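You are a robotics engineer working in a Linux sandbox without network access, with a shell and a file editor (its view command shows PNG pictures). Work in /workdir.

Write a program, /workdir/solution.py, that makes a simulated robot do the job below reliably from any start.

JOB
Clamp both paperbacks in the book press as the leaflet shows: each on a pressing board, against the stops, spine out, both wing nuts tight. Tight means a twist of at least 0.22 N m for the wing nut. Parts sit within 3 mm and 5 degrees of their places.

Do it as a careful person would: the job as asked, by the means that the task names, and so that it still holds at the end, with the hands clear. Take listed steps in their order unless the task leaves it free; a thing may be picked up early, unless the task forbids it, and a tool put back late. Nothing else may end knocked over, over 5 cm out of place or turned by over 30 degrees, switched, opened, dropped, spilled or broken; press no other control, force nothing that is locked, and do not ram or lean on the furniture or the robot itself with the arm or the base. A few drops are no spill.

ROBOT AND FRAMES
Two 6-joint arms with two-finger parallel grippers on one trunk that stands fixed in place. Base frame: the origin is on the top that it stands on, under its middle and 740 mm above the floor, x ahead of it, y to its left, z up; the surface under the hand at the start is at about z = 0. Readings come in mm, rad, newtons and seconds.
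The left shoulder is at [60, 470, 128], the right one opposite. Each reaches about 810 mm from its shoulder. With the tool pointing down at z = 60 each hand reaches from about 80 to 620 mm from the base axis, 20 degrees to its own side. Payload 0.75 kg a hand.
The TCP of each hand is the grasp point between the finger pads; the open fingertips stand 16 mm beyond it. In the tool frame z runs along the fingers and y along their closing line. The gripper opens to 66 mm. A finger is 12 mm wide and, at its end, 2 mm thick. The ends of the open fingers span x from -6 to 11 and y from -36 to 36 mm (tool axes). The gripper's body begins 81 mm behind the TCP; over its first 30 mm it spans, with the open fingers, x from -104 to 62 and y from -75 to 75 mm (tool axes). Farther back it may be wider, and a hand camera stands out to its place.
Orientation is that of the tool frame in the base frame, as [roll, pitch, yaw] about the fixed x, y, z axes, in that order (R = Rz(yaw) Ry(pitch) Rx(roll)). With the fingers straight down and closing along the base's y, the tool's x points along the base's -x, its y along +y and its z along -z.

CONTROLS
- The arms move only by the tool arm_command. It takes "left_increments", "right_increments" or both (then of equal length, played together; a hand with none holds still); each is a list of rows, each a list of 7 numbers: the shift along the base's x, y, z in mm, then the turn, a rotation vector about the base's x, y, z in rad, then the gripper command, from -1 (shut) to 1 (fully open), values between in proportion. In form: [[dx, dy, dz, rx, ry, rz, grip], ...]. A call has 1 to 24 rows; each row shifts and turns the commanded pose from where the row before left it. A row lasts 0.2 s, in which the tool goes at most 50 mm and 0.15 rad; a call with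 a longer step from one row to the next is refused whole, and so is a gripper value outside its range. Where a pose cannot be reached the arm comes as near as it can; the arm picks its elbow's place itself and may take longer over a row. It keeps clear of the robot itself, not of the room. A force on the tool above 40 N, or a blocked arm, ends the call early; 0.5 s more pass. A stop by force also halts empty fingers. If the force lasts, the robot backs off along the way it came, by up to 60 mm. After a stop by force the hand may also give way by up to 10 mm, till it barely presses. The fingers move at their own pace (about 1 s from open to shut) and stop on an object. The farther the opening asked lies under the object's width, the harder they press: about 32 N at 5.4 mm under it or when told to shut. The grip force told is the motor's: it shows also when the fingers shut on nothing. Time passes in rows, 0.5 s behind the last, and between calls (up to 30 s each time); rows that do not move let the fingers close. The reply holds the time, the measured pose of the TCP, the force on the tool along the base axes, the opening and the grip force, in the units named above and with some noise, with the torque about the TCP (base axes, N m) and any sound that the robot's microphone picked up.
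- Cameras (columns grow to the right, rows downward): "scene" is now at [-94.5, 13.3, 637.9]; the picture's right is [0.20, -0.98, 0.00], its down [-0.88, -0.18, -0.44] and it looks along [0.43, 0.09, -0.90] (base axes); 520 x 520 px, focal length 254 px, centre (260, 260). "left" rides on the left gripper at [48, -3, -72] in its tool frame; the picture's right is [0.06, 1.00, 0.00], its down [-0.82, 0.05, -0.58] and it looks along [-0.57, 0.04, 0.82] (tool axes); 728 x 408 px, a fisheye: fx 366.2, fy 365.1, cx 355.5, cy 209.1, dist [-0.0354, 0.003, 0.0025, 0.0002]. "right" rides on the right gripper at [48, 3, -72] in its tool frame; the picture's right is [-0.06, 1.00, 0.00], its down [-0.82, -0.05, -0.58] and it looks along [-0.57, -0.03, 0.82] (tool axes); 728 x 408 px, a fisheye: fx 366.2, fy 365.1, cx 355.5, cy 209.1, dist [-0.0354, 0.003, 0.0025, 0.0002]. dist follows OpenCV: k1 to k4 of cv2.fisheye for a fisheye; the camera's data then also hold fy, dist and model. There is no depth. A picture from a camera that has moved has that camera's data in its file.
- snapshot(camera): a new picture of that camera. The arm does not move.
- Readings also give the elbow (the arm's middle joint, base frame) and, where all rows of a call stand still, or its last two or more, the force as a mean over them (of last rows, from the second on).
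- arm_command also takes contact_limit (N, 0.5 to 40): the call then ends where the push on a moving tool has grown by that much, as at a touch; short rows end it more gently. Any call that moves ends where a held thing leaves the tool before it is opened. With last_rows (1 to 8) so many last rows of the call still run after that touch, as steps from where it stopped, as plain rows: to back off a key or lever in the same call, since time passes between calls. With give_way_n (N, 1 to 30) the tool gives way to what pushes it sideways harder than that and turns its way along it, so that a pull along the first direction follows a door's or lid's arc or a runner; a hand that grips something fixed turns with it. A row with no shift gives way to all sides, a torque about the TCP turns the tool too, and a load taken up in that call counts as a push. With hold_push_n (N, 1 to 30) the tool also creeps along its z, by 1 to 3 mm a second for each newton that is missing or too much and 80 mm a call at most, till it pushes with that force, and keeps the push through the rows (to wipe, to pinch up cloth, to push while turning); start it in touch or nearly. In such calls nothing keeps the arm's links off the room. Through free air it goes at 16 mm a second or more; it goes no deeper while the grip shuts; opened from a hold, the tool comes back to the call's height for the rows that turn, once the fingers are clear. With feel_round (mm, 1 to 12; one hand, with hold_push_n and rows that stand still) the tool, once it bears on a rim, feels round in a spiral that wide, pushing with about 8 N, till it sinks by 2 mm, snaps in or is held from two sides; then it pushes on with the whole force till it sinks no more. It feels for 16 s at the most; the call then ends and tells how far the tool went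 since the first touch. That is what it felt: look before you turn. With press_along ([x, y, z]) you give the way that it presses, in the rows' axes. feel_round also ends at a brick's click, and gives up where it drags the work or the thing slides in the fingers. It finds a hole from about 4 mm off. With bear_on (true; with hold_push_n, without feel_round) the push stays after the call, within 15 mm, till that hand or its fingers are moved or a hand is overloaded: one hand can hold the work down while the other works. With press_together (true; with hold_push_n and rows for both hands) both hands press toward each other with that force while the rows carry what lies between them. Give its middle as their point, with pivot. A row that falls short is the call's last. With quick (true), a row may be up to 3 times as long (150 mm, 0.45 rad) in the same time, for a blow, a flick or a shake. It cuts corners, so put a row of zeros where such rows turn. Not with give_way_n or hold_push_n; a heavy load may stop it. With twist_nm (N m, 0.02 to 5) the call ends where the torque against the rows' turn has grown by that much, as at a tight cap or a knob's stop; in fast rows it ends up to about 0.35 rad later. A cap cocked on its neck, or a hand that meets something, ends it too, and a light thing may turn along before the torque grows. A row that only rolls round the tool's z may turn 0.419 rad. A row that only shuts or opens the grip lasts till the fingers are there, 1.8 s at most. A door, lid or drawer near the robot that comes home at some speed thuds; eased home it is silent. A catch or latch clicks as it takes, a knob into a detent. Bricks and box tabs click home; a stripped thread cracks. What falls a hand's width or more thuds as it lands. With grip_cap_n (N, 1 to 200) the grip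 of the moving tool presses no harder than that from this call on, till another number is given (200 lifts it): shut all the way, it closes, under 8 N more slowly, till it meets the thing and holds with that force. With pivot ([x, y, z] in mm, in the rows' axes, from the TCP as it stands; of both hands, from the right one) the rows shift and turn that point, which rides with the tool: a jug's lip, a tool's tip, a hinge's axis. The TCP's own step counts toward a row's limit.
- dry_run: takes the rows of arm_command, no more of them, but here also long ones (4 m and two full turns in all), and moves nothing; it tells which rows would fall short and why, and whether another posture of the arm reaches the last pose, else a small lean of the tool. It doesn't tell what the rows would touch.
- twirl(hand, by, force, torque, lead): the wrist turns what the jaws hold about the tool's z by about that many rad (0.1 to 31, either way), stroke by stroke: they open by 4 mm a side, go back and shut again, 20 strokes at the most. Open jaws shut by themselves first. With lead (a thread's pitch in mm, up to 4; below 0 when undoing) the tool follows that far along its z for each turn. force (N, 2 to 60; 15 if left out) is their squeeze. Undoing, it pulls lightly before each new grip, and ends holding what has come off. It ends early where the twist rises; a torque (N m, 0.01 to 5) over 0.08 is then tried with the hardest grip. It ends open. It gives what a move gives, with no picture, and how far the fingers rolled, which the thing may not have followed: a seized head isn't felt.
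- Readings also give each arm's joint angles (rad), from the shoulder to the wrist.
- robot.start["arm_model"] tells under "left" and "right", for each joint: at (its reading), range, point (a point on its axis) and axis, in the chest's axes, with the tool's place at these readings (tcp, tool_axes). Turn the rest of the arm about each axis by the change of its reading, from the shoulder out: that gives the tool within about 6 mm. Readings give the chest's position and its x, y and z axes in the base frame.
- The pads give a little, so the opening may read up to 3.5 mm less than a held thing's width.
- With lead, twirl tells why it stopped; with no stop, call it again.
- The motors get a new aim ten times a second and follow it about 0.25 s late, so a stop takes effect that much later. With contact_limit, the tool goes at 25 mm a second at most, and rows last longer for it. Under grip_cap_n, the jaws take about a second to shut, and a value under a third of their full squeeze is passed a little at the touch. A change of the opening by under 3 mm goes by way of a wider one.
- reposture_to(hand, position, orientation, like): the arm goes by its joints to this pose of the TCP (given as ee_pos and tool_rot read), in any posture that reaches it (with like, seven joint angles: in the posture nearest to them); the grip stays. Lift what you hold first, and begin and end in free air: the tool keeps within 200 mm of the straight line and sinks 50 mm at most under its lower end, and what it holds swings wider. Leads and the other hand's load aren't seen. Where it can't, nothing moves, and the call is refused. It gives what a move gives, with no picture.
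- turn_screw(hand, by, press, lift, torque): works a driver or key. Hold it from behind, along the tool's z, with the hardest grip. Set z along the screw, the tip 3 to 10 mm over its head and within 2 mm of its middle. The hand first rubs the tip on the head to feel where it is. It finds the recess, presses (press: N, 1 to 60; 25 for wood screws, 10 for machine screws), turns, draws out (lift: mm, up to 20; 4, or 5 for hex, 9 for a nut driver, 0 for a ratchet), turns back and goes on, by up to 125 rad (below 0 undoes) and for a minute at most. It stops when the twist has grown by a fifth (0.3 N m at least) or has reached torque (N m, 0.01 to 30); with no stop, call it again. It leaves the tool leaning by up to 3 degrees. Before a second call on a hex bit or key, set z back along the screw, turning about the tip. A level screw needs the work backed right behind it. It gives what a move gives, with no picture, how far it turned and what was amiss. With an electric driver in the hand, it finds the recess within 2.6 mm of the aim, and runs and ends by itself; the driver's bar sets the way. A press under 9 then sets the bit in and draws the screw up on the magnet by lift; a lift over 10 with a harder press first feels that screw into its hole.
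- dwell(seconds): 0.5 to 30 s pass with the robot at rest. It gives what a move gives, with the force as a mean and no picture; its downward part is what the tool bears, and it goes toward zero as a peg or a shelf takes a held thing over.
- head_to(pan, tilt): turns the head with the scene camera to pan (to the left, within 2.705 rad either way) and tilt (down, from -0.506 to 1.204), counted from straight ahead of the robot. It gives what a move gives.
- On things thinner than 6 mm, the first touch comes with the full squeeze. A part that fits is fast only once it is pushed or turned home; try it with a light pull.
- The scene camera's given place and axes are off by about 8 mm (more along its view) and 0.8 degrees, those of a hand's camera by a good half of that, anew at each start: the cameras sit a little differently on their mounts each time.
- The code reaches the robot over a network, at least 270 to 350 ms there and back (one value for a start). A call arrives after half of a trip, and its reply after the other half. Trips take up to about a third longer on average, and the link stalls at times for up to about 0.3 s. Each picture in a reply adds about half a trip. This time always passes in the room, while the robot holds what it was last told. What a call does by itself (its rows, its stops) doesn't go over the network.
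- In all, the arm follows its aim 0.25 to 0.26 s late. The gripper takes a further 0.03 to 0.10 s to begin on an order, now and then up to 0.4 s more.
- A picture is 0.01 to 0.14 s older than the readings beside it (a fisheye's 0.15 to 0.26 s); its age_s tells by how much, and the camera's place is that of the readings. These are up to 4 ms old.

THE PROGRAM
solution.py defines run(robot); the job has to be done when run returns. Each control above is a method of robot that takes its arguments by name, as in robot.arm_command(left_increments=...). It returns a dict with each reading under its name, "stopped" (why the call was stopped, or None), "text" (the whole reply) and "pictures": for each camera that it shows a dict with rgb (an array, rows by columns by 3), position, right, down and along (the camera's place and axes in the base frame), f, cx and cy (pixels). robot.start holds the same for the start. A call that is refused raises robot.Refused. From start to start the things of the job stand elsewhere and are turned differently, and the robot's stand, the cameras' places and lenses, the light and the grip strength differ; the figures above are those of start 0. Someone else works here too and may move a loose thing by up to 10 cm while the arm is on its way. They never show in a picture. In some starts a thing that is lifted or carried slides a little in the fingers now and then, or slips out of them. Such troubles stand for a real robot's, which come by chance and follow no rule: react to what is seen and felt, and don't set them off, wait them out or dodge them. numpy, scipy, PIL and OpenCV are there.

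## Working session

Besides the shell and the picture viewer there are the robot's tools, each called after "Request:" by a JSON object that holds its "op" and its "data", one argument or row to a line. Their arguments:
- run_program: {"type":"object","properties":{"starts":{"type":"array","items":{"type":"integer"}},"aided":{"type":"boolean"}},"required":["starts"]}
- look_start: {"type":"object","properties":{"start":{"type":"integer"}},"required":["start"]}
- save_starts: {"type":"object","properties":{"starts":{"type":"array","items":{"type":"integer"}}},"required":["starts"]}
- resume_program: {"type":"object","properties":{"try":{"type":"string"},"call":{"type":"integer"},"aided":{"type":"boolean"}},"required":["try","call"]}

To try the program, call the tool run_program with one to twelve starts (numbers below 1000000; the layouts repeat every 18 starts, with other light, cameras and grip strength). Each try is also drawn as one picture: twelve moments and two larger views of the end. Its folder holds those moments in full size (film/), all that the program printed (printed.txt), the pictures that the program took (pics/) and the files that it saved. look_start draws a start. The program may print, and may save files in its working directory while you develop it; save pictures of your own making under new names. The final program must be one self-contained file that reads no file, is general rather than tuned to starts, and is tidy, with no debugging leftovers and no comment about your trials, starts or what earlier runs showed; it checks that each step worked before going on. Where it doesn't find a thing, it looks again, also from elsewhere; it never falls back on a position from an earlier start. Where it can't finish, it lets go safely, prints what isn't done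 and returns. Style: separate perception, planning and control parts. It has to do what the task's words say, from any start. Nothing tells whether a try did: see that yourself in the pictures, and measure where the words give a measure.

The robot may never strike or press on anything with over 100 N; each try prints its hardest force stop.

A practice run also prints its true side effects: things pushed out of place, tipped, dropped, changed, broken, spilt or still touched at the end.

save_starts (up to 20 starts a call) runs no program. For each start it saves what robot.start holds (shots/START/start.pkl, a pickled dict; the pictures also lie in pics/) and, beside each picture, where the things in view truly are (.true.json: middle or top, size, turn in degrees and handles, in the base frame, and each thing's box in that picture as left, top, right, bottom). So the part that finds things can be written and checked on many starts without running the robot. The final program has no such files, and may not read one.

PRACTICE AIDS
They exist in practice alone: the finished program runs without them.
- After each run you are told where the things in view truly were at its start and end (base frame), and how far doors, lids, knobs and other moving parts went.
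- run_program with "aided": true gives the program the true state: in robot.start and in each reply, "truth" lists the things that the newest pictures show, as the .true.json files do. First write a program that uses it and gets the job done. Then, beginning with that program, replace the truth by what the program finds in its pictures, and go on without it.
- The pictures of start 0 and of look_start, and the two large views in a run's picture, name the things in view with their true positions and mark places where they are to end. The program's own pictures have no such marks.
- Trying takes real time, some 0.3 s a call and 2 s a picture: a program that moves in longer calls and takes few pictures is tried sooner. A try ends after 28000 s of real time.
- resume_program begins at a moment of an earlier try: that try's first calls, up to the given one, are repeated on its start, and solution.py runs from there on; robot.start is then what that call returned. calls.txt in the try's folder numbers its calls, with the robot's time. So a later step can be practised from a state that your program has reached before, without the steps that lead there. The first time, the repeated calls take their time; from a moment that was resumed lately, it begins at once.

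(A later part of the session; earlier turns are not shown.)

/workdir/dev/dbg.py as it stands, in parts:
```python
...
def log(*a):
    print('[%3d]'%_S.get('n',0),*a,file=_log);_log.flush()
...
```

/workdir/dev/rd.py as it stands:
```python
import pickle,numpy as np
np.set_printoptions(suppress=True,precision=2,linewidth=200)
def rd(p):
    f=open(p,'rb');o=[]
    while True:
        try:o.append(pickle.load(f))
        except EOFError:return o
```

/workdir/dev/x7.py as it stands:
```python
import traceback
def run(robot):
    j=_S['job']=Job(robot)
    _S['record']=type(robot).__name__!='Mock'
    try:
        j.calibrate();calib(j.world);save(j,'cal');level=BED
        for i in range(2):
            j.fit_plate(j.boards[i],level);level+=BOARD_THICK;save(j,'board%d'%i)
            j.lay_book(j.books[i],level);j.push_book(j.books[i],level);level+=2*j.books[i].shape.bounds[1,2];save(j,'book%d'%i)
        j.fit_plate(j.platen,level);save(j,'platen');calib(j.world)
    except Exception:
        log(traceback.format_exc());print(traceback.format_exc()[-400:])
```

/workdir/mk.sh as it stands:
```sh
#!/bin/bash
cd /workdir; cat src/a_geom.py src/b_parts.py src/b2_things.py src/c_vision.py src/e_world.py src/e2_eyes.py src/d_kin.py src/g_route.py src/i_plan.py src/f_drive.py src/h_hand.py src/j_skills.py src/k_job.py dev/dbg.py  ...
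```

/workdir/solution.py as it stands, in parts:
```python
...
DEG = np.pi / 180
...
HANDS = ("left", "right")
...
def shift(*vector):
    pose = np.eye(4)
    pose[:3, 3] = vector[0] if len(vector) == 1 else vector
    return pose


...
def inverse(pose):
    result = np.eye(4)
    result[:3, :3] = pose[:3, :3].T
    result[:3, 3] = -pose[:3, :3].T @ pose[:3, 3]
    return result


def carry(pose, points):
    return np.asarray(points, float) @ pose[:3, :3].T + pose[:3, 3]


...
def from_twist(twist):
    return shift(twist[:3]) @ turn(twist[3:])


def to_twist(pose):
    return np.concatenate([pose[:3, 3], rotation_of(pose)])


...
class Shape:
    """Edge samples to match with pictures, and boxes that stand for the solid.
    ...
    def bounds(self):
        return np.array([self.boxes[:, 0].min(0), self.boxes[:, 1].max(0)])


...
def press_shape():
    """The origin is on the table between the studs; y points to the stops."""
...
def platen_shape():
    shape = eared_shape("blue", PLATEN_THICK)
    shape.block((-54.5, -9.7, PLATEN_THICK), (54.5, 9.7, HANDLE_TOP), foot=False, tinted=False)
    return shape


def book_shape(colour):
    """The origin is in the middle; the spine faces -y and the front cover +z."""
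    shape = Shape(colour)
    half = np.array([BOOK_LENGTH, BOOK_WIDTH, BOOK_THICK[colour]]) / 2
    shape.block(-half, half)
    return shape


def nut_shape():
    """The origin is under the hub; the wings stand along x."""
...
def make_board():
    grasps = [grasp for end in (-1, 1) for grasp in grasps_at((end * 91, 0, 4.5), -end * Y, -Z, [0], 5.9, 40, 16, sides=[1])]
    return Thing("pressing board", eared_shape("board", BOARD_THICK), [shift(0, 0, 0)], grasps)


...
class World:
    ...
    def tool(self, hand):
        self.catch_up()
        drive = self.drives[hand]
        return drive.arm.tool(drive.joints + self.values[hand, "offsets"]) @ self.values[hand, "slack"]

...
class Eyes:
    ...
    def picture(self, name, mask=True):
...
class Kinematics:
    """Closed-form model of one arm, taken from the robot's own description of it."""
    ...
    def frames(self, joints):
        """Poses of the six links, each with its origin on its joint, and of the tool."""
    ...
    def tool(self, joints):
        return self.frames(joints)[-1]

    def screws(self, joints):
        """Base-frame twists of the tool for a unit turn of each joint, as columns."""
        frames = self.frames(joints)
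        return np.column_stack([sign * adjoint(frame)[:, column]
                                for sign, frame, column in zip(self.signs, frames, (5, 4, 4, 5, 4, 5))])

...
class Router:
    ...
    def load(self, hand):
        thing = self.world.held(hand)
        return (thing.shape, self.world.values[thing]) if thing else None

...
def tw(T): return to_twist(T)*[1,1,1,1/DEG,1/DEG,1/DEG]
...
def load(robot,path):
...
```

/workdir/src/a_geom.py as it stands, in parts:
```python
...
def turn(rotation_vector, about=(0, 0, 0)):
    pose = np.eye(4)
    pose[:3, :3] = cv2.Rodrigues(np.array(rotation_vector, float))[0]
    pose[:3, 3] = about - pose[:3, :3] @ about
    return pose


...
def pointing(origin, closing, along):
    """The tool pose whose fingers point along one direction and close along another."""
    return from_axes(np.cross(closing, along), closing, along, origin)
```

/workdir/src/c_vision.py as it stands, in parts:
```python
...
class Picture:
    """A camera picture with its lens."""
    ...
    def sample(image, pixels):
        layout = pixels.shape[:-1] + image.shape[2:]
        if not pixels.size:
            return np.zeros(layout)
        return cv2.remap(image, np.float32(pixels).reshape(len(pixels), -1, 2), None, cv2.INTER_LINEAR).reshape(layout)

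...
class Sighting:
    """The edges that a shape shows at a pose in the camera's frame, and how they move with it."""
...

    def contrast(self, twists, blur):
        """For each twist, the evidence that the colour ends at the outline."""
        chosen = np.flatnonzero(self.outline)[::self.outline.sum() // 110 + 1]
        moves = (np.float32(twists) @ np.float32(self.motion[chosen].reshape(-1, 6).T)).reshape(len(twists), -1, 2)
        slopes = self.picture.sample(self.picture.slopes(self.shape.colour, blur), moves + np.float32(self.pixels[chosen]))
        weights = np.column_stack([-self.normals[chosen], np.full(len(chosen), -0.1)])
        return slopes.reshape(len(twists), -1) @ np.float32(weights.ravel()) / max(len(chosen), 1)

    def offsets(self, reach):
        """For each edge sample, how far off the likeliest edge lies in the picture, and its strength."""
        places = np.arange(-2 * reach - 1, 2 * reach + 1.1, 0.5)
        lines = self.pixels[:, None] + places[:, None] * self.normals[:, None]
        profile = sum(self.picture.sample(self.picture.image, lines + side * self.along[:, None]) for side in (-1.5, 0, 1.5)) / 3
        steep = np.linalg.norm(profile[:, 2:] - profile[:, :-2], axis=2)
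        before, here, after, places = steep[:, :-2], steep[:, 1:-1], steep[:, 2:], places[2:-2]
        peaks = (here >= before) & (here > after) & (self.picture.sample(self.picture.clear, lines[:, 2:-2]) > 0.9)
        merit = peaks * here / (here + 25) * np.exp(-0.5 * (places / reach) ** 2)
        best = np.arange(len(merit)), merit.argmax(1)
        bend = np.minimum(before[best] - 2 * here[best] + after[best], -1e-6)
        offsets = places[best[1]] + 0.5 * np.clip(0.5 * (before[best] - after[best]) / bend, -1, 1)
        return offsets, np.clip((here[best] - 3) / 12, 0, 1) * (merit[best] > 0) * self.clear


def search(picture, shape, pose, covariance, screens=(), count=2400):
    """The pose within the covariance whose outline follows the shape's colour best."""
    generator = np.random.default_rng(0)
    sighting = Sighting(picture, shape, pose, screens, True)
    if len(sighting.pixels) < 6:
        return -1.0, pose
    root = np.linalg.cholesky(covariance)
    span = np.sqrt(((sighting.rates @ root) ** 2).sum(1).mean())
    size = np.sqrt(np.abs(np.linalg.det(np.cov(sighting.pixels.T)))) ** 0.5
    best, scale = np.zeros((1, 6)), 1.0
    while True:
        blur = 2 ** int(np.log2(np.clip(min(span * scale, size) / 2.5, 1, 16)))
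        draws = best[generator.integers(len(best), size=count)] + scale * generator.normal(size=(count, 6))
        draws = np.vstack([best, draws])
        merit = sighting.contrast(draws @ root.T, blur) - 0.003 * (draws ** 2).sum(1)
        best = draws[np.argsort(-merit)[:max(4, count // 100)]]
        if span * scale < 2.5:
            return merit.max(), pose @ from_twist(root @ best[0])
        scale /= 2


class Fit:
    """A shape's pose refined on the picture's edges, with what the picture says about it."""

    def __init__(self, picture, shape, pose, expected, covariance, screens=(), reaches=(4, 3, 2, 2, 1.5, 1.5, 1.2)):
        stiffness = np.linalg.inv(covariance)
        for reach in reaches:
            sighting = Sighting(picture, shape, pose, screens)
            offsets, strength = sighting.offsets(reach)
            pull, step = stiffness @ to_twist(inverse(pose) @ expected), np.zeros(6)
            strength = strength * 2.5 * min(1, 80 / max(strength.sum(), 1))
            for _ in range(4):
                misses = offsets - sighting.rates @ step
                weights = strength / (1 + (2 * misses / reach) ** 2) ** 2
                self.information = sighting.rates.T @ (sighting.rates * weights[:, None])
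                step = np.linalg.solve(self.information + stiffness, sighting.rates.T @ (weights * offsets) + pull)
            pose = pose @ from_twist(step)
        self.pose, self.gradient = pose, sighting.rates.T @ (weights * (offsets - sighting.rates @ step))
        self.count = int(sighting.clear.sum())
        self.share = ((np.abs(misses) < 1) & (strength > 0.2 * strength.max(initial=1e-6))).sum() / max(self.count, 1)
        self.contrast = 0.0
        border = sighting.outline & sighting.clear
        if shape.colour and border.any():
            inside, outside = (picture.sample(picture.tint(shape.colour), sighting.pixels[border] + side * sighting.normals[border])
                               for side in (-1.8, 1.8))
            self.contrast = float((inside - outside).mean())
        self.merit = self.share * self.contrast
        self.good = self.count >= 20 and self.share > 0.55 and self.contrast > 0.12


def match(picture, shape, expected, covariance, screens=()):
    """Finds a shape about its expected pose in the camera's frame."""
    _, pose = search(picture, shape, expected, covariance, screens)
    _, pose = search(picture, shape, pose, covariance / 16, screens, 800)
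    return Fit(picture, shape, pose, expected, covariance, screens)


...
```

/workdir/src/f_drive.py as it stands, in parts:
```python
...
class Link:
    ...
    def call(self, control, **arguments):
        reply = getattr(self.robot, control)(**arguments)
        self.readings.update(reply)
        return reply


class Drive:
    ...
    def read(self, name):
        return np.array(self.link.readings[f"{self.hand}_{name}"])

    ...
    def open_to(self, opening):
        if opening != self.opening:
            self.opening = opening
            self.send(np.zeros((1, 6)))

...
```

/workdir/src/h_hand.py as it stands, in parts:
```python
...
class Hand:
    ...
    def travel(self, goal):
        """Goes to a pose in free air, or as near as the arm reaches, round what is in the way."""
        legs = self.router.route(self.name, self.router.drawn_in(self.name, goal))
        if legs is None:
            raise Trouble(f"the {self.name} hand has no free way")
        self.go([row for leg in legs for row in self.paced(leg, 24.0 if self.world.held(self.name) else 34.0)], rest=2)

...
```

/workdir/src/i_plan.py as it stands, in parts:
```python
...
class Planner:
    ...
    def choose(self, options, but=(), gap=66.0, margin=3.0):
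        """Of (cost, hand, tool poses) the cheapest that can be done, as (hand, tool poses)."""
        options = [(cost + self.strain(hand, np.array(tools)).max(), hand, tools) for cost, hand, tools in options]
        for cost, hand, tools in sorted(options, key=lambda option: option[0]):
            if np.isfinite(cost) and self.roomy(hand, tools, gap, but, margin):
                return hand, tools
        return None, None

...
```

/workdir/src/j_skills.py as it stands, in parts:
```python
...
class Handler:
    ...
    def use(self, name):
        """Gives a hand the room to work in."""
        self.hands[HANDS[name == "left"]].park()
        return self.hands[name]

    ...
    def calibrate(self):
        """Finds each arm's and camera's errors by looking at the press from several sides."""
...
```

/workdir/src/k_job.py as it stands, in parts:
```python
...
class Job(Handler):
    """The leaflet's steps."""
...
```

```bash
cd /workdir; grep "\] 37 " runs/013_start10/log.txt | cut -c1-250 | awk '{ if (index($0,"all")>0 && length($0)<140) print $0; else print substr($0,1,240)}' | head -32; python - <<'E'
exec(open('dev/rd.py').read())
for d in rd('runs/013_start10/stiff.pkl'):
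    tau=d['screws'].T@np.r_[d['F'],d['T']*1000+np.cross(d['tool'][:3,3],d['F'])]/1000
    print(d['lean'],d['head'],d['tool'][:3,3].round(1),((d['aim']-d['q'])*1000).round(0),d['F'].round(0),tau.round(1))
E
```

```text
[ 26] 37 0 210 every row is in reach
[ 26] 37 0 190 every row is in reach
[ 26] 37 0 170 every row is in reach
[ 26] 37 0 150 every row is in reach
[ 26] 37 0 130 every row is in reach
[ 26] 37 45 210 every row is in reach
[ 26] 37 45 190 every row is in reach
[ 26] 37 45 170 every row is in reach
[ 26] 37 45 150 left hand would fall short: row 1 (row 1: the arm would meet the robot's body; short by 15.0 mm and 0.087 rad; no clear posture reaches the last pose from here; it does with the tool turned by [0.0, 0.524, 0.0] rad about the
[ 26] 37 45 130 left hand would fall short: row 1 (row 1: the arm would meet the robot's body; short by 31.0 mm and 0.157 rad; no clear posture reaches the last pose from here)
[ 26] 37 90 210 every row is in reach
[ 26] 37 90 190 every row is in reach
[ 26] 37 90 170 every row is in reach
[ 26] 37 90 150 left hand would fall short: row 1 (row 1: the arm would meet the robot's body; short by 17.0 mm and 0.175 rad; no clear posture reaches the last pose from here; it does with the tool turned by [0.0, 0.524, 0.0] rad about the
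[ 26] 37 90 130 left hand would fall short: row 1 (row 1: the arm would meet the robot's body; short by 38.0 mm and 0.367 rad; no clear posture reaches the last pose from here)
[ 26] 37 135 210 every row is in reach
[ 26] 37 135 190 every row is in reach
[ 26] 37 135 170 every row is in reach
[ 26] 37 135 150 left hand would fall short: row 1 (row 1: the arm would meet the robot's body; short by 15.0 mm and 0.244 rad; no clear posture reaches the last pose from here; it does with the tool turned by [-0.367, 0.367, 0.0] rad about
[ 26] 37 135 130 left hand would fall short: row 1 (row 1: the arm would meet the robot's body; short by 34.0 mm and 0.489 rad; no clear posture reaches the last pose from here)
[ 26] 37 170 210 every row is in reach
[ 26] 37 170 190 every row is in reach
[ 26] 37 170 170 every row is in reach
[ 26] 37 170 150 every row is in reach
[ 26] 37 170 130 left hand would fall short: row 1 (row 1: the arm would meet the robot's body; short by 27.0 mm and 0.471 rad; no clear posture reaches the last pose from here; it does with the tool turned by [-0.157, 0.209, 0.0] rad about
[ 26] 37 -90 210 every row is in reach
[ 26] 37 -90 190 every row is in reach
[ 26] 37 -90 170 every row is in reach
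[ 26] 37 -90 150 left hand would fall short: row 1 (row 1: the arm would meet the robot's body; short by 19.0 mm and 0.192 rad; no clear posture reaches the last pose from here; it does with the tool turned by [0.0, 0.524, 0.0] rad about th
[ 26] 37 -90 130 left hand would fall short: row 1 (row 1: the arm would meet the robot's body; short by 36.0 mm and 0.314 rad; no clear posture reaches the last pose from here)
0 0 [253.1  66.4  75.2] [ 17.  -6.   8. -28. -31.  26.] [ 4. -8.  2.] [ 0.1 -0.7 -2.9 -0.2 -1.4 -0. ]
0 0 [253.2  66.1  75.5] [ 17.  -2.   8. -28. -32.  26.] [ 4. -8.  2.] [ 0.1 -1.  -2.8 -0.2 -1.3 -0. ]
0 0 [253.5  65.5  75.2] [ 17.  -0.   9. -29. -31.  27.] [ 5. -9.  4.] [-0.2 -1.7 -3.9 -0.3 -1.7 -0.1]
0 0 [253.1  66.3  73.6] [ 17.   2.   6. -29. -30.  27.] [ 5. -9.  4.] [-0.4 -1.7 -3.9 -0.3 -1.7 -0. ]
0 0 [252.6  65.2  73.6] [ 15.   3.   8. -29. -30.  28.] [ 2. -6.  2.] [ 0.1 -0.8 -2.1 -0.1 -0.9 -0.1]
0 0 [252.6  65.1  72.2] [ 15.   5.   5. -29. -27.  28.] [ 4. -8.  4.] [-0.  -1.7 -3.3 -0.2 -1.3 -0.1]
0 0 [252.3  65.7  71.6] [ 15.   7.   6. -29. -31.  26.] [1. 0. 2.] [-0.4 -0.7 -0.4 -0.3  0.3 -0. ]
0 0 [251.7  65.   71.7] [ 13.   9.   8. -29. -33.  27.] [ 2. -2.  2.] [-0.4 -0.8 -0.9 -0.1 -0.   0. ]
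0 0 [251.9  64.3  71.4] [ 13.  11.   9. -30. -32.  25.] [ 3. -4.  5.] [-0.2 -2.1 -2.6 -0.1 -0.6 -0. ]
0 0 [251.8  64.6  69.1] [ 13.  11.   7. -30. -30.  25.] [ 3. -6.  4.] [-0.3 -1.8 -2.9 -0.1 -1.   0. ]
0 0 [251.9  64.4  68.6] [ 13.  13.   7. -30. -30.  26.] [ 0. -1.  5.] [ 0.2 -1.8 -1.3  0.1  0.2  0. ]
0 0 [252.1  63.9  68.6] [ 13.  15.   9. -30. -31.  26.] [ 0. -2.  8.] [ 0.2 -3.5 -2.4  0.1  0.1  0.1]
0 0 [252.1  63.9  68.6] [ 13.  11.   5. -30. -23.  25.] [-1.  2.  2.] [-0.  -0.9  0.  -0.   0.2 -0. ]
0 0 [251.3  65.7  68.6] [ 13.   7.   0. -29. -24.  25.] [-2.  5. -2.] [-0.1  0.7  1.9  0.1  0.7  0. ]
0 0 [250.9  66.8  69.1] [ 13.   3.  -3. -29. -25.  24.] [-5. 10. -4.] [0.1 2.2 4.3 0.2 1.8 0. ]
0 0 [250.7  67.   69.3] [ 13.  -0.  -6. -29. -19.  23.] [-4.  8. -5.] [-0.   2.3  3.6  0.1  1.3  0. ]
0 0 [250.3  68.1  69.9] [ 13.  -4.  -9. -28. -20.  22.] [-2.  7. -5.] [-0.6  2.4  3.4 -0.1  1.1 -0. ]
35 0 [247.2  77.4  70. ] [ 13.  30. -10.  -4. -43.   6.] [-8. 10. -0.] [ 0.9  0.5  4.1 -0.3  1.7  0.1]
35 0 [246.9  77.5  67.9] [ 13.  28.  -9.   0. -47.  -1.] [-6.  9.  2.] [ 0.9 -0.3  3.1 -0.3  1.8 -0. ]
35 0 [247.1  76.8  67.9] [ 13.  29.  -5.   4. -51.  -5.] [-5.  7.  3.] [ 0.8 -0.5  2.3 -0.3  1.5 -0.1]
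35 0 [247.6  75.7  67.8] [ 14.  29.  -1.  -1. -54.   2.] [-4.  6.  6.] [ 0.9 -1.9  1.  -0.1  1.4 -0.1]
35 0 [248.1  75.1  68.3] [ 14.  33.   0.   1. -53.   0.] [-4.  6.  7.] [ 0.5 -2.3  0.4 -0.   1.1 -0.1]
35 0 [248.2  74.3  68. ] [ 14.  34.   2.  -1. -54.  -1.] [-4.  6.  9.] [ 0.5 -3.2 -0.3  0.1  1.  -0. ]
35 0 [248.8  73.9  67.5] [ 14.  35.   4.   2. -54.  -3.] [-3.  5. 11.] [ 0.5 -4.1 -1.4  0.2  0.8 -0. ]
35 0 [248.9  73.   67.7] [ 14.  38.   5.  -2. -54.  -1.] [-2.  4. 12.] [ 0.1 -4.7 -2.1  0.3  0.5 -0. ]
35 0 [249.2  72.7  67.9] [ 14.  41.   7.   3. -56.  -6.] [-3.  6. 12.] [ 0.3 -4.5 -1.4  0.2  0.9 -0. ]
35 0 [250.2  72.1  67.8] [ 16.  42.   8.  -1. -56.  -2.] [-2.  5. 15.] [ 0.1 -6.  -2.8  0.4  0.5  0. ]
35 0 [250.1  72.   67.7] [ 16.  46.   8.  -2. -56.  -1.] [ 2.  2. 17.] [-0.9 -6.8 -5.   0.6 -0.5 -0. ]
35 0 [250.6  71.3  68.2] [ 16.  49.   9.  -1. -56.  -5.] [ 0.  4. 19.] [-0.6 -7.6 -4.9  0.6 -0.1 -0. ]
35 0 [250.3  71.3  67.9] [ 14.  42.   6.  -9. -48.  -0.] [-3.  6. 12.] [ 0.1 -4.4 -1.4  0.4  0.6  0.2]
35 0 [250.7  71.4  67.9] [ 13.  36.   5. -11. -40.   1.] [-3.  2.  6.] [ 0.5 -2.8 -1.   0.4  0.1  0.1]
35 0 [251.   71.4  68.3] [ 13.  29.   5. -15. -36.  10.] [-3.  0.  4.] [ 0.9 -1.8 -0.8  0.4  0.   0.1]
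35 0 [250.7  72.4  67.9] [ 13.  22.   4. -13. -36.   8.] [-3.  2.  3.] [ 0.4 -1.3 -0.1  0.2  0.   0.1]
35 0 [250.2  73.1  67.8] [ 13.  16.   3. -12. -37.   9.] [-3.  1.  1.] [ 0.7 -0.5  0.3  0.2  0.1  0.1]
35 90 [238.3  60.8  81.3] [-37.  69. -10.   1.  -2.   9.] [-12. -10.  29.] [  5.9 -11.9  -9.7  -0.4  -1.2   0. ]
35 90 [238.2  61.   80.8] [-37.  71. -11.   1.  -3.  10.] [-15.  -4.  31.] [  6.5 -12.7  -8.7   0.3  -0.5   0.1]
```

```bash
cd /workdir; cat > dev/c7.py <<'E'
import os,sys;exec(open('/workdir/dev/rd.py').read())
R=sys.argv[1];V=rd(R+'/views.pkl');os.chdir('/tmp/w');exec(open('/workdir/solution.py').read());np.set_printoptions(suppress=True,precision=2,linewidth=200)
from scipy.optimize import least_squares
S=pickle.load(open('/workdir/shots/10/start.pkl','rb'))
def torques(arm,q):
    F=arm.frames(q);sc=arm.screws(q);t=np.zeros(6)
    pts=[(1,1.3,(F[1][:3,3]+F[2][:3,3])/2),(2,1.0,(F[2][:3,3]+F[4][:3,3])/2),(3,.4,F[4][:3,3]),(5,.9,carry(F[6],(0,0,-110)))]
    for last,m,p in pts:
        f=-9.8*m*Z;t[:last+1]+=(sc.T@np.r_[f,np.cross(p,f)])[:last+1]/1000
    return t
for h in HANDS:
    arm=Kinematics(S['arm_model'][h],S['chest position']);L=[v for v in V if v['hand']==h and v['share']>.75 and v['count']>150]
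    tq=np.array([torques(arm,v['q']) for v in L]);lag=np.array([v['aim']-v['q'] for v in L])
    def res(x,feat,raw=False):
        P=L[-1]['press']@from_twist([x[0],x[1],0,0,0,x[2]]);M=L[-1]['mount']@from_twist(x[3:9]);o=[]
        for i,v in enumerate(L):
            q=v['q']+x[9:15]+sum(x[15+6*k:21+6*k]*f[i] for k,f in enumerate(feat));C=arm.tool(q)@M
            C2=P@inverse(v['pose']);e=to_twist(inverse(C@inverse(M))@C2@inverse(M));o.append(e*[1,1,1,1/DEG,1/DEG,1/DEG] if raw else e*[1,1,1,250,250,250])
        return np.array(o) if raw else np.r_[np.ravel(o),x[:2]/30,x[3:6]/3,x[6:9]*100,x[9:]*20]
    print(h,len(L),'torque sd',tq.std(0))
    for name,feat in(('const',[]),('flex',[tq]),('sign',[np.tanh(tq/.1)]),('flex+sign',[tq,np.tanh(tq/.1)]),('scale',[np.array([v['q'] for v in L])]),('sincos',[np.sin([v['q'] for v in L]),np.cos([v['q'] for v in L])]),('flex+sincos',[tq,np.sin([v['q'] for v in L]),np.cos([v['q'] for v in L])])):
        r=least_squares(res,np.zeros(15+6*len(feat)),args=(feat,),loss='soft_l1');e=res(r.x,feat,True)
        print('  %-12s'%name,'rms',np.sqrt((e**2).mean(0)),'max',np.abs(e).max(0).round(1),'coef',r.x[15:]/DEG)
E
python dev/c7.py runs/013_start10
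```

```text
left 37 torque sd [0.   2.41 0.41 0.34 0.21 0.  ]
  const        rms [0.54 0.66 0.66 0.11 0.13 0.16] max [1.4 1.7 1.6 0.3 0.3 0.5] coef []
  flex         rms [0.51 0.62 0.72 0.11 0.11 0.15] max [1.4 1.6 1.8 0.3 0.2 0.4] coef [ 0.   -0.03 -0.01 -0.16 -0.17  0.  ]
  sign         rms [0.56 0.64 0.66 0.12 0.13 0.15] max [1.4 1.7 1.5 0.4 0.3 0.5] coef [ 0.    0.11  0.1  -0.03 -0.02  0.  ]
  flex+sign    rms [0.51 0.61 0.72 0.11 0.1  0.15] max [1.4 1.6 1.8 0.3 0.2 0.4] coef [-0.   -0.03 -0.01 -0.24 -0.1   0.    0.    0.26  0.06  0.03 -0.02  0.  ]
  scale        rms [0.5  0.63 0.67 0.11 0.11 0.15] max [1.2 1.4 1.6 0.3 0.2 0.4] coef [-0.18 -0.25 -0.04  0.11 -0.06 -0.01]
  sincos       rms [0.5  0.62 0.63 0.11 0.1  0.15] max [1.3 1.6 1.5 0.3 0.2 0.4] coef [-0.13 -0.23 -0.2   0.11 -0.42 -0.    0.11  0.79  0.12  0.    0.   -0.02]
  flex+sincos  rms [0.46 0.57 0.65 0.11 0.1  0.15] max [1.2 1.4 1.9 0.4 0.2 0.4] coef [ 0.   -0.02  0.07  0.06 -0.46  0.   -0.22 -0.2  -0.32  0.19 -0.39 -0.03  0.15  0.86  0.21 -0.03  0.16 -0.03]
right 39 torque sd [0.   1.87 0.22 0.29 0.18 0.  ]
  const        rms [0.77 0.78 0.85 0.22 0.23 0.13] max [2.  1.7 1.7 0.4 0.5 0.4] coef []
  flex         rms [0.85 0.74 0.7  0.18 0.2  0.15] max [2.6 1.9 1.5 0.4 0.4 0.4] coef [ 0.    0.04 -0.21  0.48  0.35  0.  ]
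  sign         rms [0.74 0.83 0.87 0.18 0.22 0.15] max [1.9 2.  1.7 0.4 0.5 0.4] coef [-0.   -0.13  0.04  0.1   0.    0.  ]
  flex+sign    rms [0.84 0.73 0.7  0.18 0.2  0.15] max [2.6 1.9 1.5 0.4 0.3 0.4] coef [ 0.    0.04 -0.21  0.58  0.42 -0.    0.   -0.45  0.73 -0.04 -0.02  0.  ]
  scale        rms [0.78 0.77 0.76 0.18 0.2  0.16] max [2.1 1.9 1.5 0.4 0.4 0.5] coef [ 0.02  0.19 -0.13 -0.26 -0.05 -0.01]
  sincos       rms [0.83 0.73 0.77 0.18 0.19 0.14] max [2.3 1.8 1.6 0.4 0.4 0.3] coef [ 0.63  0.21 -0.11 -0.29  0.03  0.02  0.22 -0.11  0.12  0.42  0.06 -0.05]
  flex+sincos  rms [0.84 0.7  0.74 0.18 0.19 0.13] max [2.7 2.1 1.6 0.4 0.4 0.3] coef [-0.    0.11 -0.35  0.87  0.58  0.    0.46 -0.85  0.23  0.24 -0.03  0.02  0.18 -0.63  0.15  0.05 -0.11 -0.07]
```

```bash
cd /workdir; python - <<'E'
s=open('src/c_vision.py').read()
a=s.index('    def offsets(self, reach):');b=s.index('def search(')
s=s[:a]+'''    def steepness(self, places):
        """How fast the picture changes across each edge sample, at places half a pixel apart."""
        lines = self.pixels[:, None] + np.r_[places[0] - 0.5, places, places[-1] + 0.5][:, None] * self.normals[:, None]
        profile = sum(self.picture.sample(self.picture.image, lines + side * self.along[:, None]) for side in (-1.5, 0, 1.5)) / 3
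        return np.linalg.norm(profile[:, 2:] - profile[:, :-2], axis=2), self.picture.sample(self.picture.clear, lines[:, 1:-1]) > 0.9

    def offsets(self, reach):
        """For each edge sample, how far off the likeliest edge lies in the picture, and its strength."""
        places = np.arange(-2 * reach - 0.5, 2 * reach + 0.6, 0.5)
        steep, clear = self.steepness(places)
        before, here, after, places = steep[:, :-2], steep[:, 1:-1], steep[:, 2:], places[1:-1]
        peaks = (here >= before) & (here > after) & clear[:, 1:-1]
        merit = peaks * here / (here + 25) * np.exp(-0.5 * (places / reach) ** 2)
        best = np.arange(len(merit)), merit.argmax(1)
        bend = np.minimum(before[best] - 2 * here[best] + after[best], -1e-6)
        offsets = places[best[1]] + 0.5 * np.clip(0.5 * (before[best] - after[best]) / bend, -1, 1)
        return offsets, np.clip((here[best] - 3) / 12, 0, 1) * (merit[best] > 0) * self.clear


def anneal(merit, span, count):
    """The best of random draws from a unit normal that close in till they move the picture by about a pixel."""
    generator, best, scale = np.random.default_rng(0), np.zeros((1, 6)), 1.0
    while True:
        draws = np.vstack([best, best[generator.integers(len(best), size=count)] + scale * generator.normal(size=(count, 6))])
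        merits = merit(draws, span * scale) - 0.003 * (draws ** 2).sum(1)
        best = draws[np.argsort(-merits)[:max(4, count // 100)]]
        if span * scale < 2.5:
            return merits.max(), best[0]
        scale /= 2


'''+'''def search(picture, shape, pose, covariance, screens=(), count=2400):
    """The pose within the covariance whose outline follows the shape's colour best."""
    sighting, root = Sighting(picture, shape, pose, screens, True), np.linalg.cholesky(covariance)
    if len(sighting.pixels) < 6:
        return -1.0, pose
    size = np.abs(np.linalg.det(np.cov(sighting.pixels.T))) ** 0.25

    def merit(draws, span):
        return sighting.contrast(draws @ root.T, 2 ** int(np.log2(np.clip(min(span, size) / 2.5, 1, 16))))

    best, draw = anneal(merit, sighting.span(root), count)
    return best, pose @ from_twist(root @ draw)


def align(picture, shape, pose, covariance, screens=()):
    """The pose a few pixels off at which the most edges of any colour lie under the shape's."""
    sighting, root = Sighting(picture, shape, pose, screens), np.linalg.cholesky(covariance)
    if sighting.clear.sum() < 6:
        return pose
    root = root * min(1, 6 / sighting.span(root))
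    steep, clear = sighting.steepness(np.arange(-20, 20.1, 0.5))
    edges = np.float32(np.where(clear, steep / (steep + 10), 0.3)[sighting.clear])
    rates = np.float32(sighting.rates[sighting.clear] @ root)

    def merit(draws, span):
        columns = np.clip(np.float32(2 * draws) @ rates.T + 40.5, 0, 80).astype(int)
        return cv2.blur(edges, (2 * int(span / 2) + 1, 1))[np.arange(len(edges)), columns].mean(1)

    return pose @ from_twist(root @ anneal(merit, sighting.span(root), 1200)[1])


'''+s[s.index('class Fit:'):]
s=s.replace('''    def contrast(self, twists, blur):''','''    def span(self, root):
        """By how many pixels the edges move under twists with this root of their covariance."""
        return np.sqrt(((self.rates @ root) ** 2).sum(1).mean())

    def contrast(self, twists, blur):''')
s=s.replace('''        self.merit = self.share * self.contrast
''','''        self.merit, self.support = self.share * self.contrast, self.count * (self.share - 0.5)
''')
s=s.replace('''    return Fit(picture, shape, pose, expected, covariance, screens)
''','''    starts = [pose, align(picture, shape, pose, covariance, screens), align(picture, shape, expected, covariance, screens)]
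    fits = [Fit(picture, shape, start, expected, covariance, screens) for start in starts]
    return max(fits, key=lambda fit: (fit.good, fit.support - fit.surprise))
''')
s=s.replace('''        self.count = int(sighting.clear.sum())
''','''        self.surprise = to_twist(inverse(pose) @ expected) @ stiffness @ to_twist(inverse(pose) @ expected)
        self.count = int(sighting.clear.sum())
''')
open('src/c_vision.py','w').write(s)
E
./mk.sh dev/x7.py; cat > dev/rematch.py <<'E'
import os,sys,glob,json;exec(open('/workdir/dev/rd.py').read())
os.makedirs('/tmp/w',exist_ok=True);os.chdir('/tmp/w');exec(open('/workdir/solution.py').read());match=_match
from PIL import Image
SH={'press':press_shape(),'pressing board':make_board().shape,'platen':platen_shape(),'green paperback':book_shape('green'),'pink paperback':book_shape('pink'),'wing nut':nut_shape()}
def cases(run):
    R='/workdir/runs/'+run;P=[f for f in sorted(glob.glob(R+'/pics/*.png'),key=lambda f:int(os.path.basename(f).split('_')[0])) if not os.path.basename(f).startswith('000')]
    for m in rd(R+'/matches.pkl'):
        if m['what'] is None: continue
        f=P[m['k']-1];assert m['name'] in os.path.basename(f);d=json.load(open(f[:-4]+'.json'));d=d.get('camera',d) if isinstance(d.get('camera'),dict) else d;d['rgb']=np.array(Image.open(f).convert('RGB'))
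        p=Picture(d,m['white']);p.clear=np.float32(np.unpackbits(m['clear'])[:p.clear.size].reshape(p.clear.shape));p.name=m['name'];p.n=m['n'];sc=[]
        for b,T in m['screens']: s=Shape();s.boxes=b;sc.append((s,T))
        yield m,p,SH[m['what']],sc
if __name__=='__main__':
  for run in sys.argv[1:]:
    t=time.time();n=0;A=[]
    for m,p,sh,sc in cases(run):
        f=match(p,sh,m['expected'],m['cov'],sc);mid=shift(sh.bounds.mean(0));n+=1;A.append((m['share'],f.share))
        d0,d1=(tw(inverse(m['expected']@mid)@T@mid) for T in(m['pose'],f.pose))
        if abs(f.share-m['share'])>.06 or np.abs(d0-d1).max()>1.5: print(m['n'],m['name'],m['what'][:8],'%d %.2f'%(m['count'],m['share']),d0,'-> %d %.2f'%(f.count,f.share),d1)
    print(run,n,np.mean(A,0).round(3).tolist(),'%.2f s each'%((time.time()-t)/n))
E
OMP_NUM_THREADS=1 python dev/rematch.py 012_start10 012_start2 012_start7
```

```text
62 left press 118 0.63 [ 0.1 -0.7  0.8 -0.   0.6  0.1] -> 116 0.86 [-0.1 -0.7  0.1  0.3  0.2 -0.1]
64 left press 130 0.66 [-0.6 -0.  -0.4  0.   0.2  0.1] -> 129 0.78 [-0.8 -0.1 -0.4 -0.  -0.4  0.1]
66 left press 129 0.59 [ 0.2 -0.2 -0.4  0.5  0.1  0.1] -> 129 0.86 [ 0.3  0.5 -0.6  0.3 -0.4  0.2]
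94 scene green pa 142 0.65 [11.2 -1.7  0.8 -0.   1.4  1.5] -> 139 0.99 [-0.7  1.5 -2.3 -0.7  0.4 -0.2]
97 right press 69 0.71 [-1.6  1.   0.3  0.3 -0.3 -0.1] -> 46 0.96 [-0.   2.1 -2.1  0.2  0.6  0.1]
97 right press 56 0.91 [-7.6  1.5 -0.7  0.4  0.2  0.1] -> 72 0.90 [ 4.2  1.1 -0.   0.4 -0.7 -0.4]
147 left press 94 0.80 [ 1.   0.   0.3 -0.  -0.5 -0.2] -> 96 0.92 [-0.4  0.3 -0.6 -0.  -0.1 -0.1]
153 left press 95 0.78 [ 0.1 -0.6  0.8 -0.2 -0.4 -0.2] -> 95 0.92 [-1.2 -0.4 -0.2  0.1  0.2  0.1]
155 left press 155 0.52 [ 0.2 -0.1 -0.6 -0.1  0.5 -0.4] -> 159 0.89 [-1.3  0.6 -0.9  0.2  0.5  0.1]
157 left press 152 0.64 [ 0.5  0.1  0.3  0.1  0.  -0. ] -> 152 0.94 [-1.5  0.2 -0.4  0.1  0.3  0.1]
159 left press 146 0.58 [ 0.2 -0.4 -0.4  0.   0.2 -0.3] -> 149 0.89 [-1.4  0.2 -0.9  0.1  0.3  0.1]
161 left press 163 0.66 [-0.6  0.6 -0.8 -0.2  0.7  0.3] -> 163 0.88 [-1.3  0.3 -0.6  0.   0.3  0.3]
163 left press 155 0.51 [ 0.5 -0.1 -0.1  0.1  0.2 -0.1] -> 156 0.89 [-0.8  0.2  0.1  0.2 -0.1  0.1]
165 left press 155 0.50 [ 0.4 -0.1  0.  -0.1  0.1 -0.2] -> 156 0.91 [-0.9  0.2  0.1  0.2 -0.1  0.1]
167 left press 155 0.66 [-0.2 -0.1  0.3  0.1  0.4  0.2] -> 155 0.88 [-0.9 -0.3  0.5  0.1 -0.1  0. ]
169 left press 155 0.65 [ 0.3 -0.2  0.2  0.2  0.2  0.3] -> 155 0.90 [-0.5 -0.4  0.7 -0.1 -0.3  0. ]
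171 left press 155 0.53 [ 1.2  0.6 -0.6 -0.  -0.1 -0. ] -> 155 0.94 [-0.4  0.5 -0.1  0.  -0.4 -0.1]
173 left press 147 0.68 [ 0.6  0.3  0.6 -0.  -1.1 -0.1] -> 147 0.88 [-0.7  0.2  0.2  0.1 -0.4 -0.2]
175 left press 148 0.66 [-0.8 -0.1  0.8 -0.1 -0.6  0.1] -> 146 0.91 [-2.1 -0.3  0.2  0.1  0.1 -0.1]
177 left press 146 0.63 [ 0.8 -0.   1.  -0.  -0.1  0. ] -> 147 0.93 [-1.4 -0.3  0.3  0.1  0.3 -0.2]
179 left press 148 0.57 [ 0.2 -0.1  0.4  0.1 -0.1 -0.1] -> 149 0.91 [-1.9 -0.5 -0.4  0.1  0.3 -0.3]
181 left press 154 0.49 [ 0.9  0.5  0.5 -0.2 -0.2  0.1] -> 155 0.84 [-1.9 -0.1  0.1  0.1  0.  -0.1]
183 left press 154 0.49 [ 1.4  0.8  1.1 -0.1 -0.4  0.1] -> 155 0.86 [-1.4  0.2 -0.   0.1  0.2 -0.1]
185 left press 154 0.54 [ 1.   0.1  0.7 -0.2 -0.3  0. ] -> 157 0.86 [-1.9 -0.4 -0.4  0.1  0.3 -0.1]
187 left press 153 0.51 [ 0.9  0.4  0.9 -0.1 -0.4  0. ] -> 156 0.84 [-2.  -0.1 -0.3  0.1  0.2 -0.2]
208 right press 41 0.34 [136.8  27.1   2.7   0.7  -0.6   4.7] -> 30 0.90 [-5.1  0.5 -0.   0.4 -0.4 -1.1]
212 right press 95 0.39 [123.8  18.9   3.5  -2.7  -1.3   6.5] -> 0 0.00 [-0.  0.  0.  0.  0.  0.]
235 scene platen 159 0.23 [120.6   3.9  -8.3   0.1   1.8 -18.3] -> 82 0.60 [52.9  7.6  0.8 -0.4  7.8 -1.7]
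012_start10 143 [0.803, 0.857] 0.37 s each
41 left press 108 0.70 [ 0.8 -1.2  1.8  0.2 -0.2 -0.4] -> 111 0.90 [-0.5 -0.4  1.1  0.2  0.1  0.1]
41 left press 108 0.80 [ 0.3 -1.1  3.8  0.5 -1.5 -0.2] -> 111 0.90 [-0.6 -0.6  1.2  0.5  0.1  0.1]
46 left press 100 0.71 [-0.7 -0.5  0.6 -0.3 -0.8 -0.2] -> 102 0.89 [-1.9  0.1 -1.  -0.3  0.3  0.2]
46 left press 100 0.75 [-1.  -0.3  1.2 -1.  -1.2 -0.3] -> 103 0.91 [-1.8  0.3 -1.5 -0.7  0.5  0.2]
50 left press 99 0.64 [ 0.5 -0.   0.2 -0.3 -0.2 -0.2] -> 99 0.94 [-0.8  0.3 -0.7 -0.1  0.5  0.1]
52 left press 98 0.73 [-0.3  0.5  0.4 -0.2 -0.6 -0.2] -> 99 0.89 [-1.7  1.2 -1.  -0.1  0.5  0.3]
54 left press 160 0.63 [ 1.4 -0.1  0.4  0.2 -0.1  0. ] -> 159 0.82 [-0.6  0.5 -1.   0.1  1.2  0.4]
56 left press 160 0.62 [ 0.3 -0.3  0.7 -0.1 -0.   0.1] -> 160 0.70 [-2.1  0.1  0.4 -0.1  0.3  0.4]
58 left press 165 0.59 [-0.2  0.4 -0.4  0.1  0.   0. ] -> 164 0.77 [-2.2  0.7 -1.2  0.   1.1  0.3]
60 left press 162 0.60 [ 0.3  0.2 -0.1  0.1 -0.1 -0.1] -> 160 0.81 [-1.7  0.7 -1.1  0.1  1.   0.3]
68 left press 164 0.65 [-0.4 -0.3 -0.4  0.   0.1 -0.1] -> 162 0.83 [-2.5  0.  -0.8  0.   1.1  0.1]
76 left press 150 0.61 [ 1.4 -0.1  0.5 -0.  -0.2  0.3] -> 159 0.81 [-1.2 -0.6 -0.2 -0.1  1.   0.2]
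78 left press 152 0.62 [-0.2  0.7  0.4  0.  -0.3  0.2] -> 158 0.80 [-2.5  0.5 -1.1  0.1  1.1  0. ]
80 left press 162 0.56 [ 1.9  0.1  1.4  0.1 -0.4  0.2] -> 154 0.79 [-1.5 -0.6  0.6 -0.2  0.8 -0.1]
82 left press 119 0.45 [ 1.9  0.1  1.1 -0.2  0.   0. ] -> 121 0.83 [-2.5 -0.1  0.3 -0.   0.5  0.1]
84 left press 120 0.92 [-1.6 -0.  -2.2 -0.1  1.9  0. ] -> 120 0.81 [-2.5 -0.   0.1  0.   0.5  0. ]
86 left press 120 0.93 [-1.6 -0.  -2.  -0.1  1.9  0. ] -> 120 0.82 [-2.6 -0.1  0.3 -0.   0.5  0. ]
88 left press 120 0.93 [-1.6 -0.  -1.9 -0.1  1.9  0. ] -> 120 0.83 [-2.6 -0.   0.6 -0.1  0.5  0. ]
90 left press 121 0.43 [1.9 0.1 0.7 0.1 0.  0. ] -> 120 0.82 [-2.6  0.1 -0.1  0.   0.5  0. ]
92 left press 120 0.91 [-1.6 -0.3 -2.3 -0.1  1.8  0. ] -> 120 0.82 [-2.5 -0.3  0.1 -0.1  0.5  0. ]
94 left press 120 0.92 [-1.6 -0.3 -2.2 -0.1  1.8  0. ] -> 121 0.83 [-2.5 -0.3  0.2 -0.1  0.5  0. ]
96 left press 120 0.90 [-1.5 -0.3 -2.1 -0.2  1.9  0. ] -> 121 0.82 [-2.5 -0.3  0.3 -0.1  0.5  0. ]
98 left press 120 0.92 [-1.5 -0.2 -2.  -0.2  1.9  0. ] -> 121 0.82 [-2.5 -0.3  0.5 -0.1  0.4  0. ]
100 left press 120 0.88 [-1.6 -0.2 -2.  -0.2  1.9 -0. ] -> 121 0.81 [-2.5 -0.3  0.4 -0.1  0.5  0. ]
104 left press 122 0.43 [ 2.  -0.1  0.4  0.   0.   0. ] -> 120 0.83 [-2.5 -0.2 -0.5  0.   0.6 -0. ]
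167 left press 102 0.76 [ 1.6 -0.2  1.7  0.3 -0.6 -0.3] -> 96 0.93 [ 0.2  0.9  0.2 -0.4  0.   0. ]
169 left press 97 0.86 [-0.9  0.3 -0.4 -0.1  0.2 -0. ] -> 97 0.97 [-1.1  0.8 -0.5 -0.2  0.1  0.2]
174 left press 96 0.64 [ 0.5 -0.8  1.2 -0.1 -0.5 -0.3] -> 96 0.90 [-1.  -0.2  0.3 -0.   0.1  0.2]
176 left press 164 0.46 [ 2.2  1.6 -2.2 -0.6  0.5  0.3] -> 166 0.89 [-0.7  1.1 -1.2  0.1  0.7  0.3]
178 left press 150 0.72 [ 1.2  0.9  1.9  0.1 -1.   0.5] -> 151 0.88 [-0.8  0.7 -0.2  0.1  0.5  0.4]
180 left press 153 0.60 [ 1.1  0.6  0.9  0.  -1.   0.2] -> 155 0.79 [-1.4  0.3 -1.3  0.1  0.7  0. ]
201 right press 52 0.79 [ 9.8  1.3 -0.4 -2.  -0.2 -0.5] -> 57 0.84 [-2.5  2.9 -3.4 -2.1 -1.9 -1.4]
202 scene pink pap 142 0.80 [ 7.6 -1.9  4.9  0.2  1.1  0.2] -> 140 1.00 [-1.1  0.9  0.8  1.  -0.2 -0.1]
204 right press 42 0.36 [-38.   17.4   1.8  -1.4  -0.9  -5.8] -> 7 0.86 [ 1.8  7.2  0.3 -0.  -0.2  0.5]
012_start2 150 [0.819, 0.856] 0.31 s each
11 left press 393 0.33 [-4.3 -2.4 -4.3  1.6  0.1 -0.3] -> 390 0.76 [-6.3  5.4  4.4 -0.4 -0.6 -0.1]
11 left press 382 0.34 [-5.4 -3.8 -1.8  5.2  1.3 -1.5] -> 389 0.79 [-6.3  5.4  4.6 -0.3 -0.7 -0.1]
012_start7 19 [0.858, 0.908] 0.33 s each
```

```bash
cd /workdir; cat > /tmp/t.py <<'E'
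import os,sys,glob;exec(open('/workdir/dev/rd.py').read());os.chdir('/tmp/w');exec(open('/workdir/solution.py').read())
for f in sorted(glob.glob('/workdir/runs/01[12]_start*/[bc]*[0-9l].pkl')):
    d=pickle.load(open(f,'rb'));r=d['readings'];o=''
    for h in HANDS:
        a=Kinematics(r['arm_model'][h],r['chest position']);q=np.array(r[h+'_joint angles'])[a.used];T=a.tool(q)
        M=np.eye(4);M[:3,:3]=Rotation.from_euler('xyz',r[h+'_tool_rot']).as_matrix();M[:3,3]=r[h+'_ee_pos']
        o+=' %s sag %s'%(tw(inverse(T)@M),(d['drives'][h][1]*1000).round())
    print(f[14:-4],o)
E
python /tmp/t.py; head -c 1500 runs/012_start10/calls.txt | head -5
```

```text
011_start0/cal  [ 0.1 -0.1 -0.6 -0.1 -0.2  0.1] sag [ 27.  -8.  27. -23. -21.  27.] [-0.2  0.4  0.  -0.  -0.1 -0. ] sag [  5. -23.   4.  -9.  -3.   6.]
011_start1/cal  [-0.4 -0.2 -0.3 -0.1 -0.2 -0. ] sag [ 29.  -4.  30. -28. -23.  18.] [-0.3 -0.1  0.4  0.1 -0.1 -0. ] sag [  7. -24.  29. -20. -31.   6.]
011_start2/board0  [ 0.5  0.1  0.   0.1 -0.  -0.1] sag [ -5.  -2. -16.  13.   9. -12.] [ 0.1  0.3  0.3 -0.  -0.  -0.1] sag [ 21.  -7.  23. -19. -15.  15.]
011_start2/board1  [-0.  -0.6 -0.2  0.1 -0.  -0.1] sag [ -5.   1. -17.  11.   7.  -6.] [ 0.2 -0.3  0.   0.1 -0.2  0.1] sag [ 16.   3.  15. -15. -12.  11.]
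011_start2/book0  [ 0.2 -0.   0.4  0.  -0.  -0. ] sag [ 24.  -4.  19. -24. -20.  19.] [-0.3  0.4 -0.3  0.  -0.  -0. ] sag [  5. -32.  -8. -20. -16.   3.]
011_start2/book1  [ 0.3 -0.1  0.1  0.  -0.1 -0. ] sag [ 26.  -3.  18. -19. -16.  20.] [ 0.4  0.1  0.6  0.1 -0.   0.2] sag [  5. -28.  -6. -20. -20.   3.]
011_start2/cal  [ 0.2  0.2  0.1 -0.1 -0.1 -0.1] sag [ 28.  -9.  27. -26. -22.  17.] [-0.1 -0.   0.7 -0.1 -0.1  0. ] sag [ -0. -23.  24.   2. -46.  -6.]
012_start10/board0  [ 0.2 -0.2  0.3  0.  -0.  -0. ] sag [ -4.  -2.  -4.  12. -10.  -1.] [-0.1 -0.1  0.1 -0.   0.   0.1] sag [ 12.  -9.  26. -14. -23.   9.]
012_start10/board1  [ 0.2 -0.1  0.1 -0.  -0.1 -0. ] sag [ -5.  -7.  -5.  14.  -3. -12.] [-0.  -0.3 -0.5  0.1 -0.1  0. ] sag [  4.  -7.  18. -17. -10.   5.]
012_start10/book0  [-0.4  0.5 -0.  -0.  -0.1 -0. ] sag [ 19. -10.  36. -20. -29.  15.] [ 0.3  0.1  0.1 -0.  -0.   0.1] sag [  6. -27.   1. -19. -13.  15.]
012_start10/book1  [-0.4  0.3  0.2 -0.1 -0.1 -0.1] sag [ 31.  -4.  26. -23. -16.  24.] [-0.   0.2  0.1 -0.   0.1  0. ] sag [ 11. -25.  -4. -27.  -7.  29.]
012_start10/cal  [-0.2 -0.4  0.1  0.1 -0.1  0.1] sag [ 29. -10.  33. -25. -26.  20.] [ 0.1 -0.1 -0.1  0.  -0.1  0. ] sag [  3. -26.   9. -16. -15.   3.]
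012_start2/board0  [ 0.6 -0.2  0.7 -0.  -0.  -0. ] sag [-4. -1. -9. 11. -1. -6.] [ 0.1  0.4 -0.  -0.  -0.1 -0. ] sag [ 20.  -6.  21. -20. -14.  19.]
012_start2/board1  [-0.3 -0.1  0.3 -0.  -0.1 -0.1] sag [ -7.   2. -19.   7.   8.  -4.] [ 0.1 -0.1  0.  -0.  -0.2  0.1] sag [ 17.  -8.  22. -20. -13.  11.]
012_start2/book0  [-0.  -0.2  0.3 -0.1 -0.1 -0.1] sag [ 30. -11.  27. -19. -22.  25.] [-0.1  0.5  0.   0.   0.  -0.1] sag [  8. -36.   4. -21. -22.   8.]
012_start2/cal  [-0.1  0.   0.5 -0.   0.  -0.1] sag [ 28.  -7.  24. -24. -18.  20.] [-0.3  0.4  0.3 -0.1 -0.1  0. ] sag [ -5. -26.  28.   5. -44.  -9.]
012_start3/cal  [-0.1 -0.1 -0.2  0.  -0.1  0.1] sag [ 29.  -5.  31. -22. -25.  20.] [-0.3  0.2  0.3 -0.   0.   0. ] sag [  3. -25.  10. -16. -16.   1.]
012_start7/cal  [-0.4 -0.1  0.2 -0.  -0.  -0. ] sag [ 24.  -4.  24. -21. -28.  23.] [-0.3 -0.3  0.3  0.   0.   0. ] sag [  3. -22.   4. -19. -10.   6.]
1 0.4 s snapshot
2 1.4 s snapshot
3 7.6 s arm_command
4 11.1 s arm_command
5 12.5 s head_to
```

```bash
cd /workdir; cat > dev/x9.py <<'E'
def run(robot):
    j=_S['job']=Job(robot);w=j.world;rng=np.random.default_rng(1);_S['record']=True
    for name in HANDS:
        d=j.hands[name].drive;P=d.arm.tool(d.joints)
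        r=j.link.call('reposture_to',hand=name,position=P[:3,3].tolist(),orientation=Rotation.from_matrix(P[:3,:3]).as_euler('xyz').tolist(),like=d.read('joint angles').tolist());log(r['text'][:700])
        log('lag',(d.aim-d.joints)*1000)
    _S['record']=False;j.calibrate();_S['record']=True
    for name in HANDS:
        h=j.use(name);d=h.drive;d.open_to(66.0);n=0
        for _ in range(3000):
            tool=turn(rng.uniform(-np.pi,np.pi)*Z)@turn(rng.uniform(-30,40)*DEG*Y)@turn(rng.uniform(-50,50)*DEG*X)@pointing(0*Z,Y,-Z)
            tool=shift(rng.uniform((150,-100,150),(450,500,300))*(1,1 if name=='left' else -1,1))@tool
            if j.planner.choose([(0,name,[tool])],margin=25)[0] is None: continue
            try: h.travel(tool)
            except Trouble: continue
            log(name,'q',d.joints,'sag',(d.sag*1000).round(),'err',tw(inverse(tool)@h.pose))
            n+=1
            if n>=14:break
E
./mk.sh dev/x9.py
```

```text
(no output)
```

Request:
{"op": "run_program", "data": {
  "starts": [10]
}}

```text
start 10: the program ran to its end; ended at 314 s after 73 calls; force stops 0; side effects: none; picture: runs/014_start10/film.png
truly, at the start (base frame, mm): press base middle [249.0, 82.0, 67.0], turned 0.0 degrees; pressing board middle [240.0, 328.0, 27.0], turned -98.0 degrees; green paperback middle [410.0, -85.0, 61.0], turned -90.0 degrees; pressing board middle [356.0, 312.0, 27.0], turned -98.0 degrees; pink paperback middle [410.0, -140.0, 61.0], turned -90.0 degrees; press platen middle [267.0, -170.0, 43.0], turned -90.0 degrees; wing nut middle [344.0, -260.0, 20.0], turned -113.0 degrees; wing nut middle [484.0, -271.0, 20.0], turned 144.0 degrees; press parts holder middle [355.0, -170.0, 15.0], turned -90.0 degrees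; book press leaflet middle [580.0, 232.0, 133.0], turned -83.0 degrees; board rest middle [298.0, 320.0, 11.0], turned -98.0 degrees; chalk packet middle [680.0, -335.0, 70.0], turned -93.0 degrees; eraser packet middle [680.0, -335.0, 42.0], turned -88.0 degrees; book pocket packet middle [660.0, -455.0, 85.0], turned -88.0 degrees; staple packet middle [680.0, -335.0, 14.0], turned -91.0 degrees; carbon paper packet middle [660.0, -455.0, 51.0], turned -91.0 degrees
truly, at the end (base frame, mm): press base middle [249.0, 82.0, 67.0], turned 0.0 degrees; pressing board middle [240.0, 328.0, 27.0], turned -98.0 degrees; green paperback middle [410.0, -85.0, 61.0], turned -90.0 degrees; pressing board middle [356.0, 312.0, 27.0], turned -98.0 degrees; pink paperback middle [410.0, -140.0, 61.0], turned -90.0 degrees; press platen middle [267.0, -170.0, 43.0], turned -90.0 degrees; wing nut middle [344.0, -260.0, 20.0], turned -113.0 degrees; wing nut middle [484.0, -271.0, 20.0], turned 144.0 degrees; press parts holder middle [355.0, -170.0, 15.0], turned -90.0 degrees; board rest middle [298.0, 320.0, 11.0], turned -98.0 degrees
```

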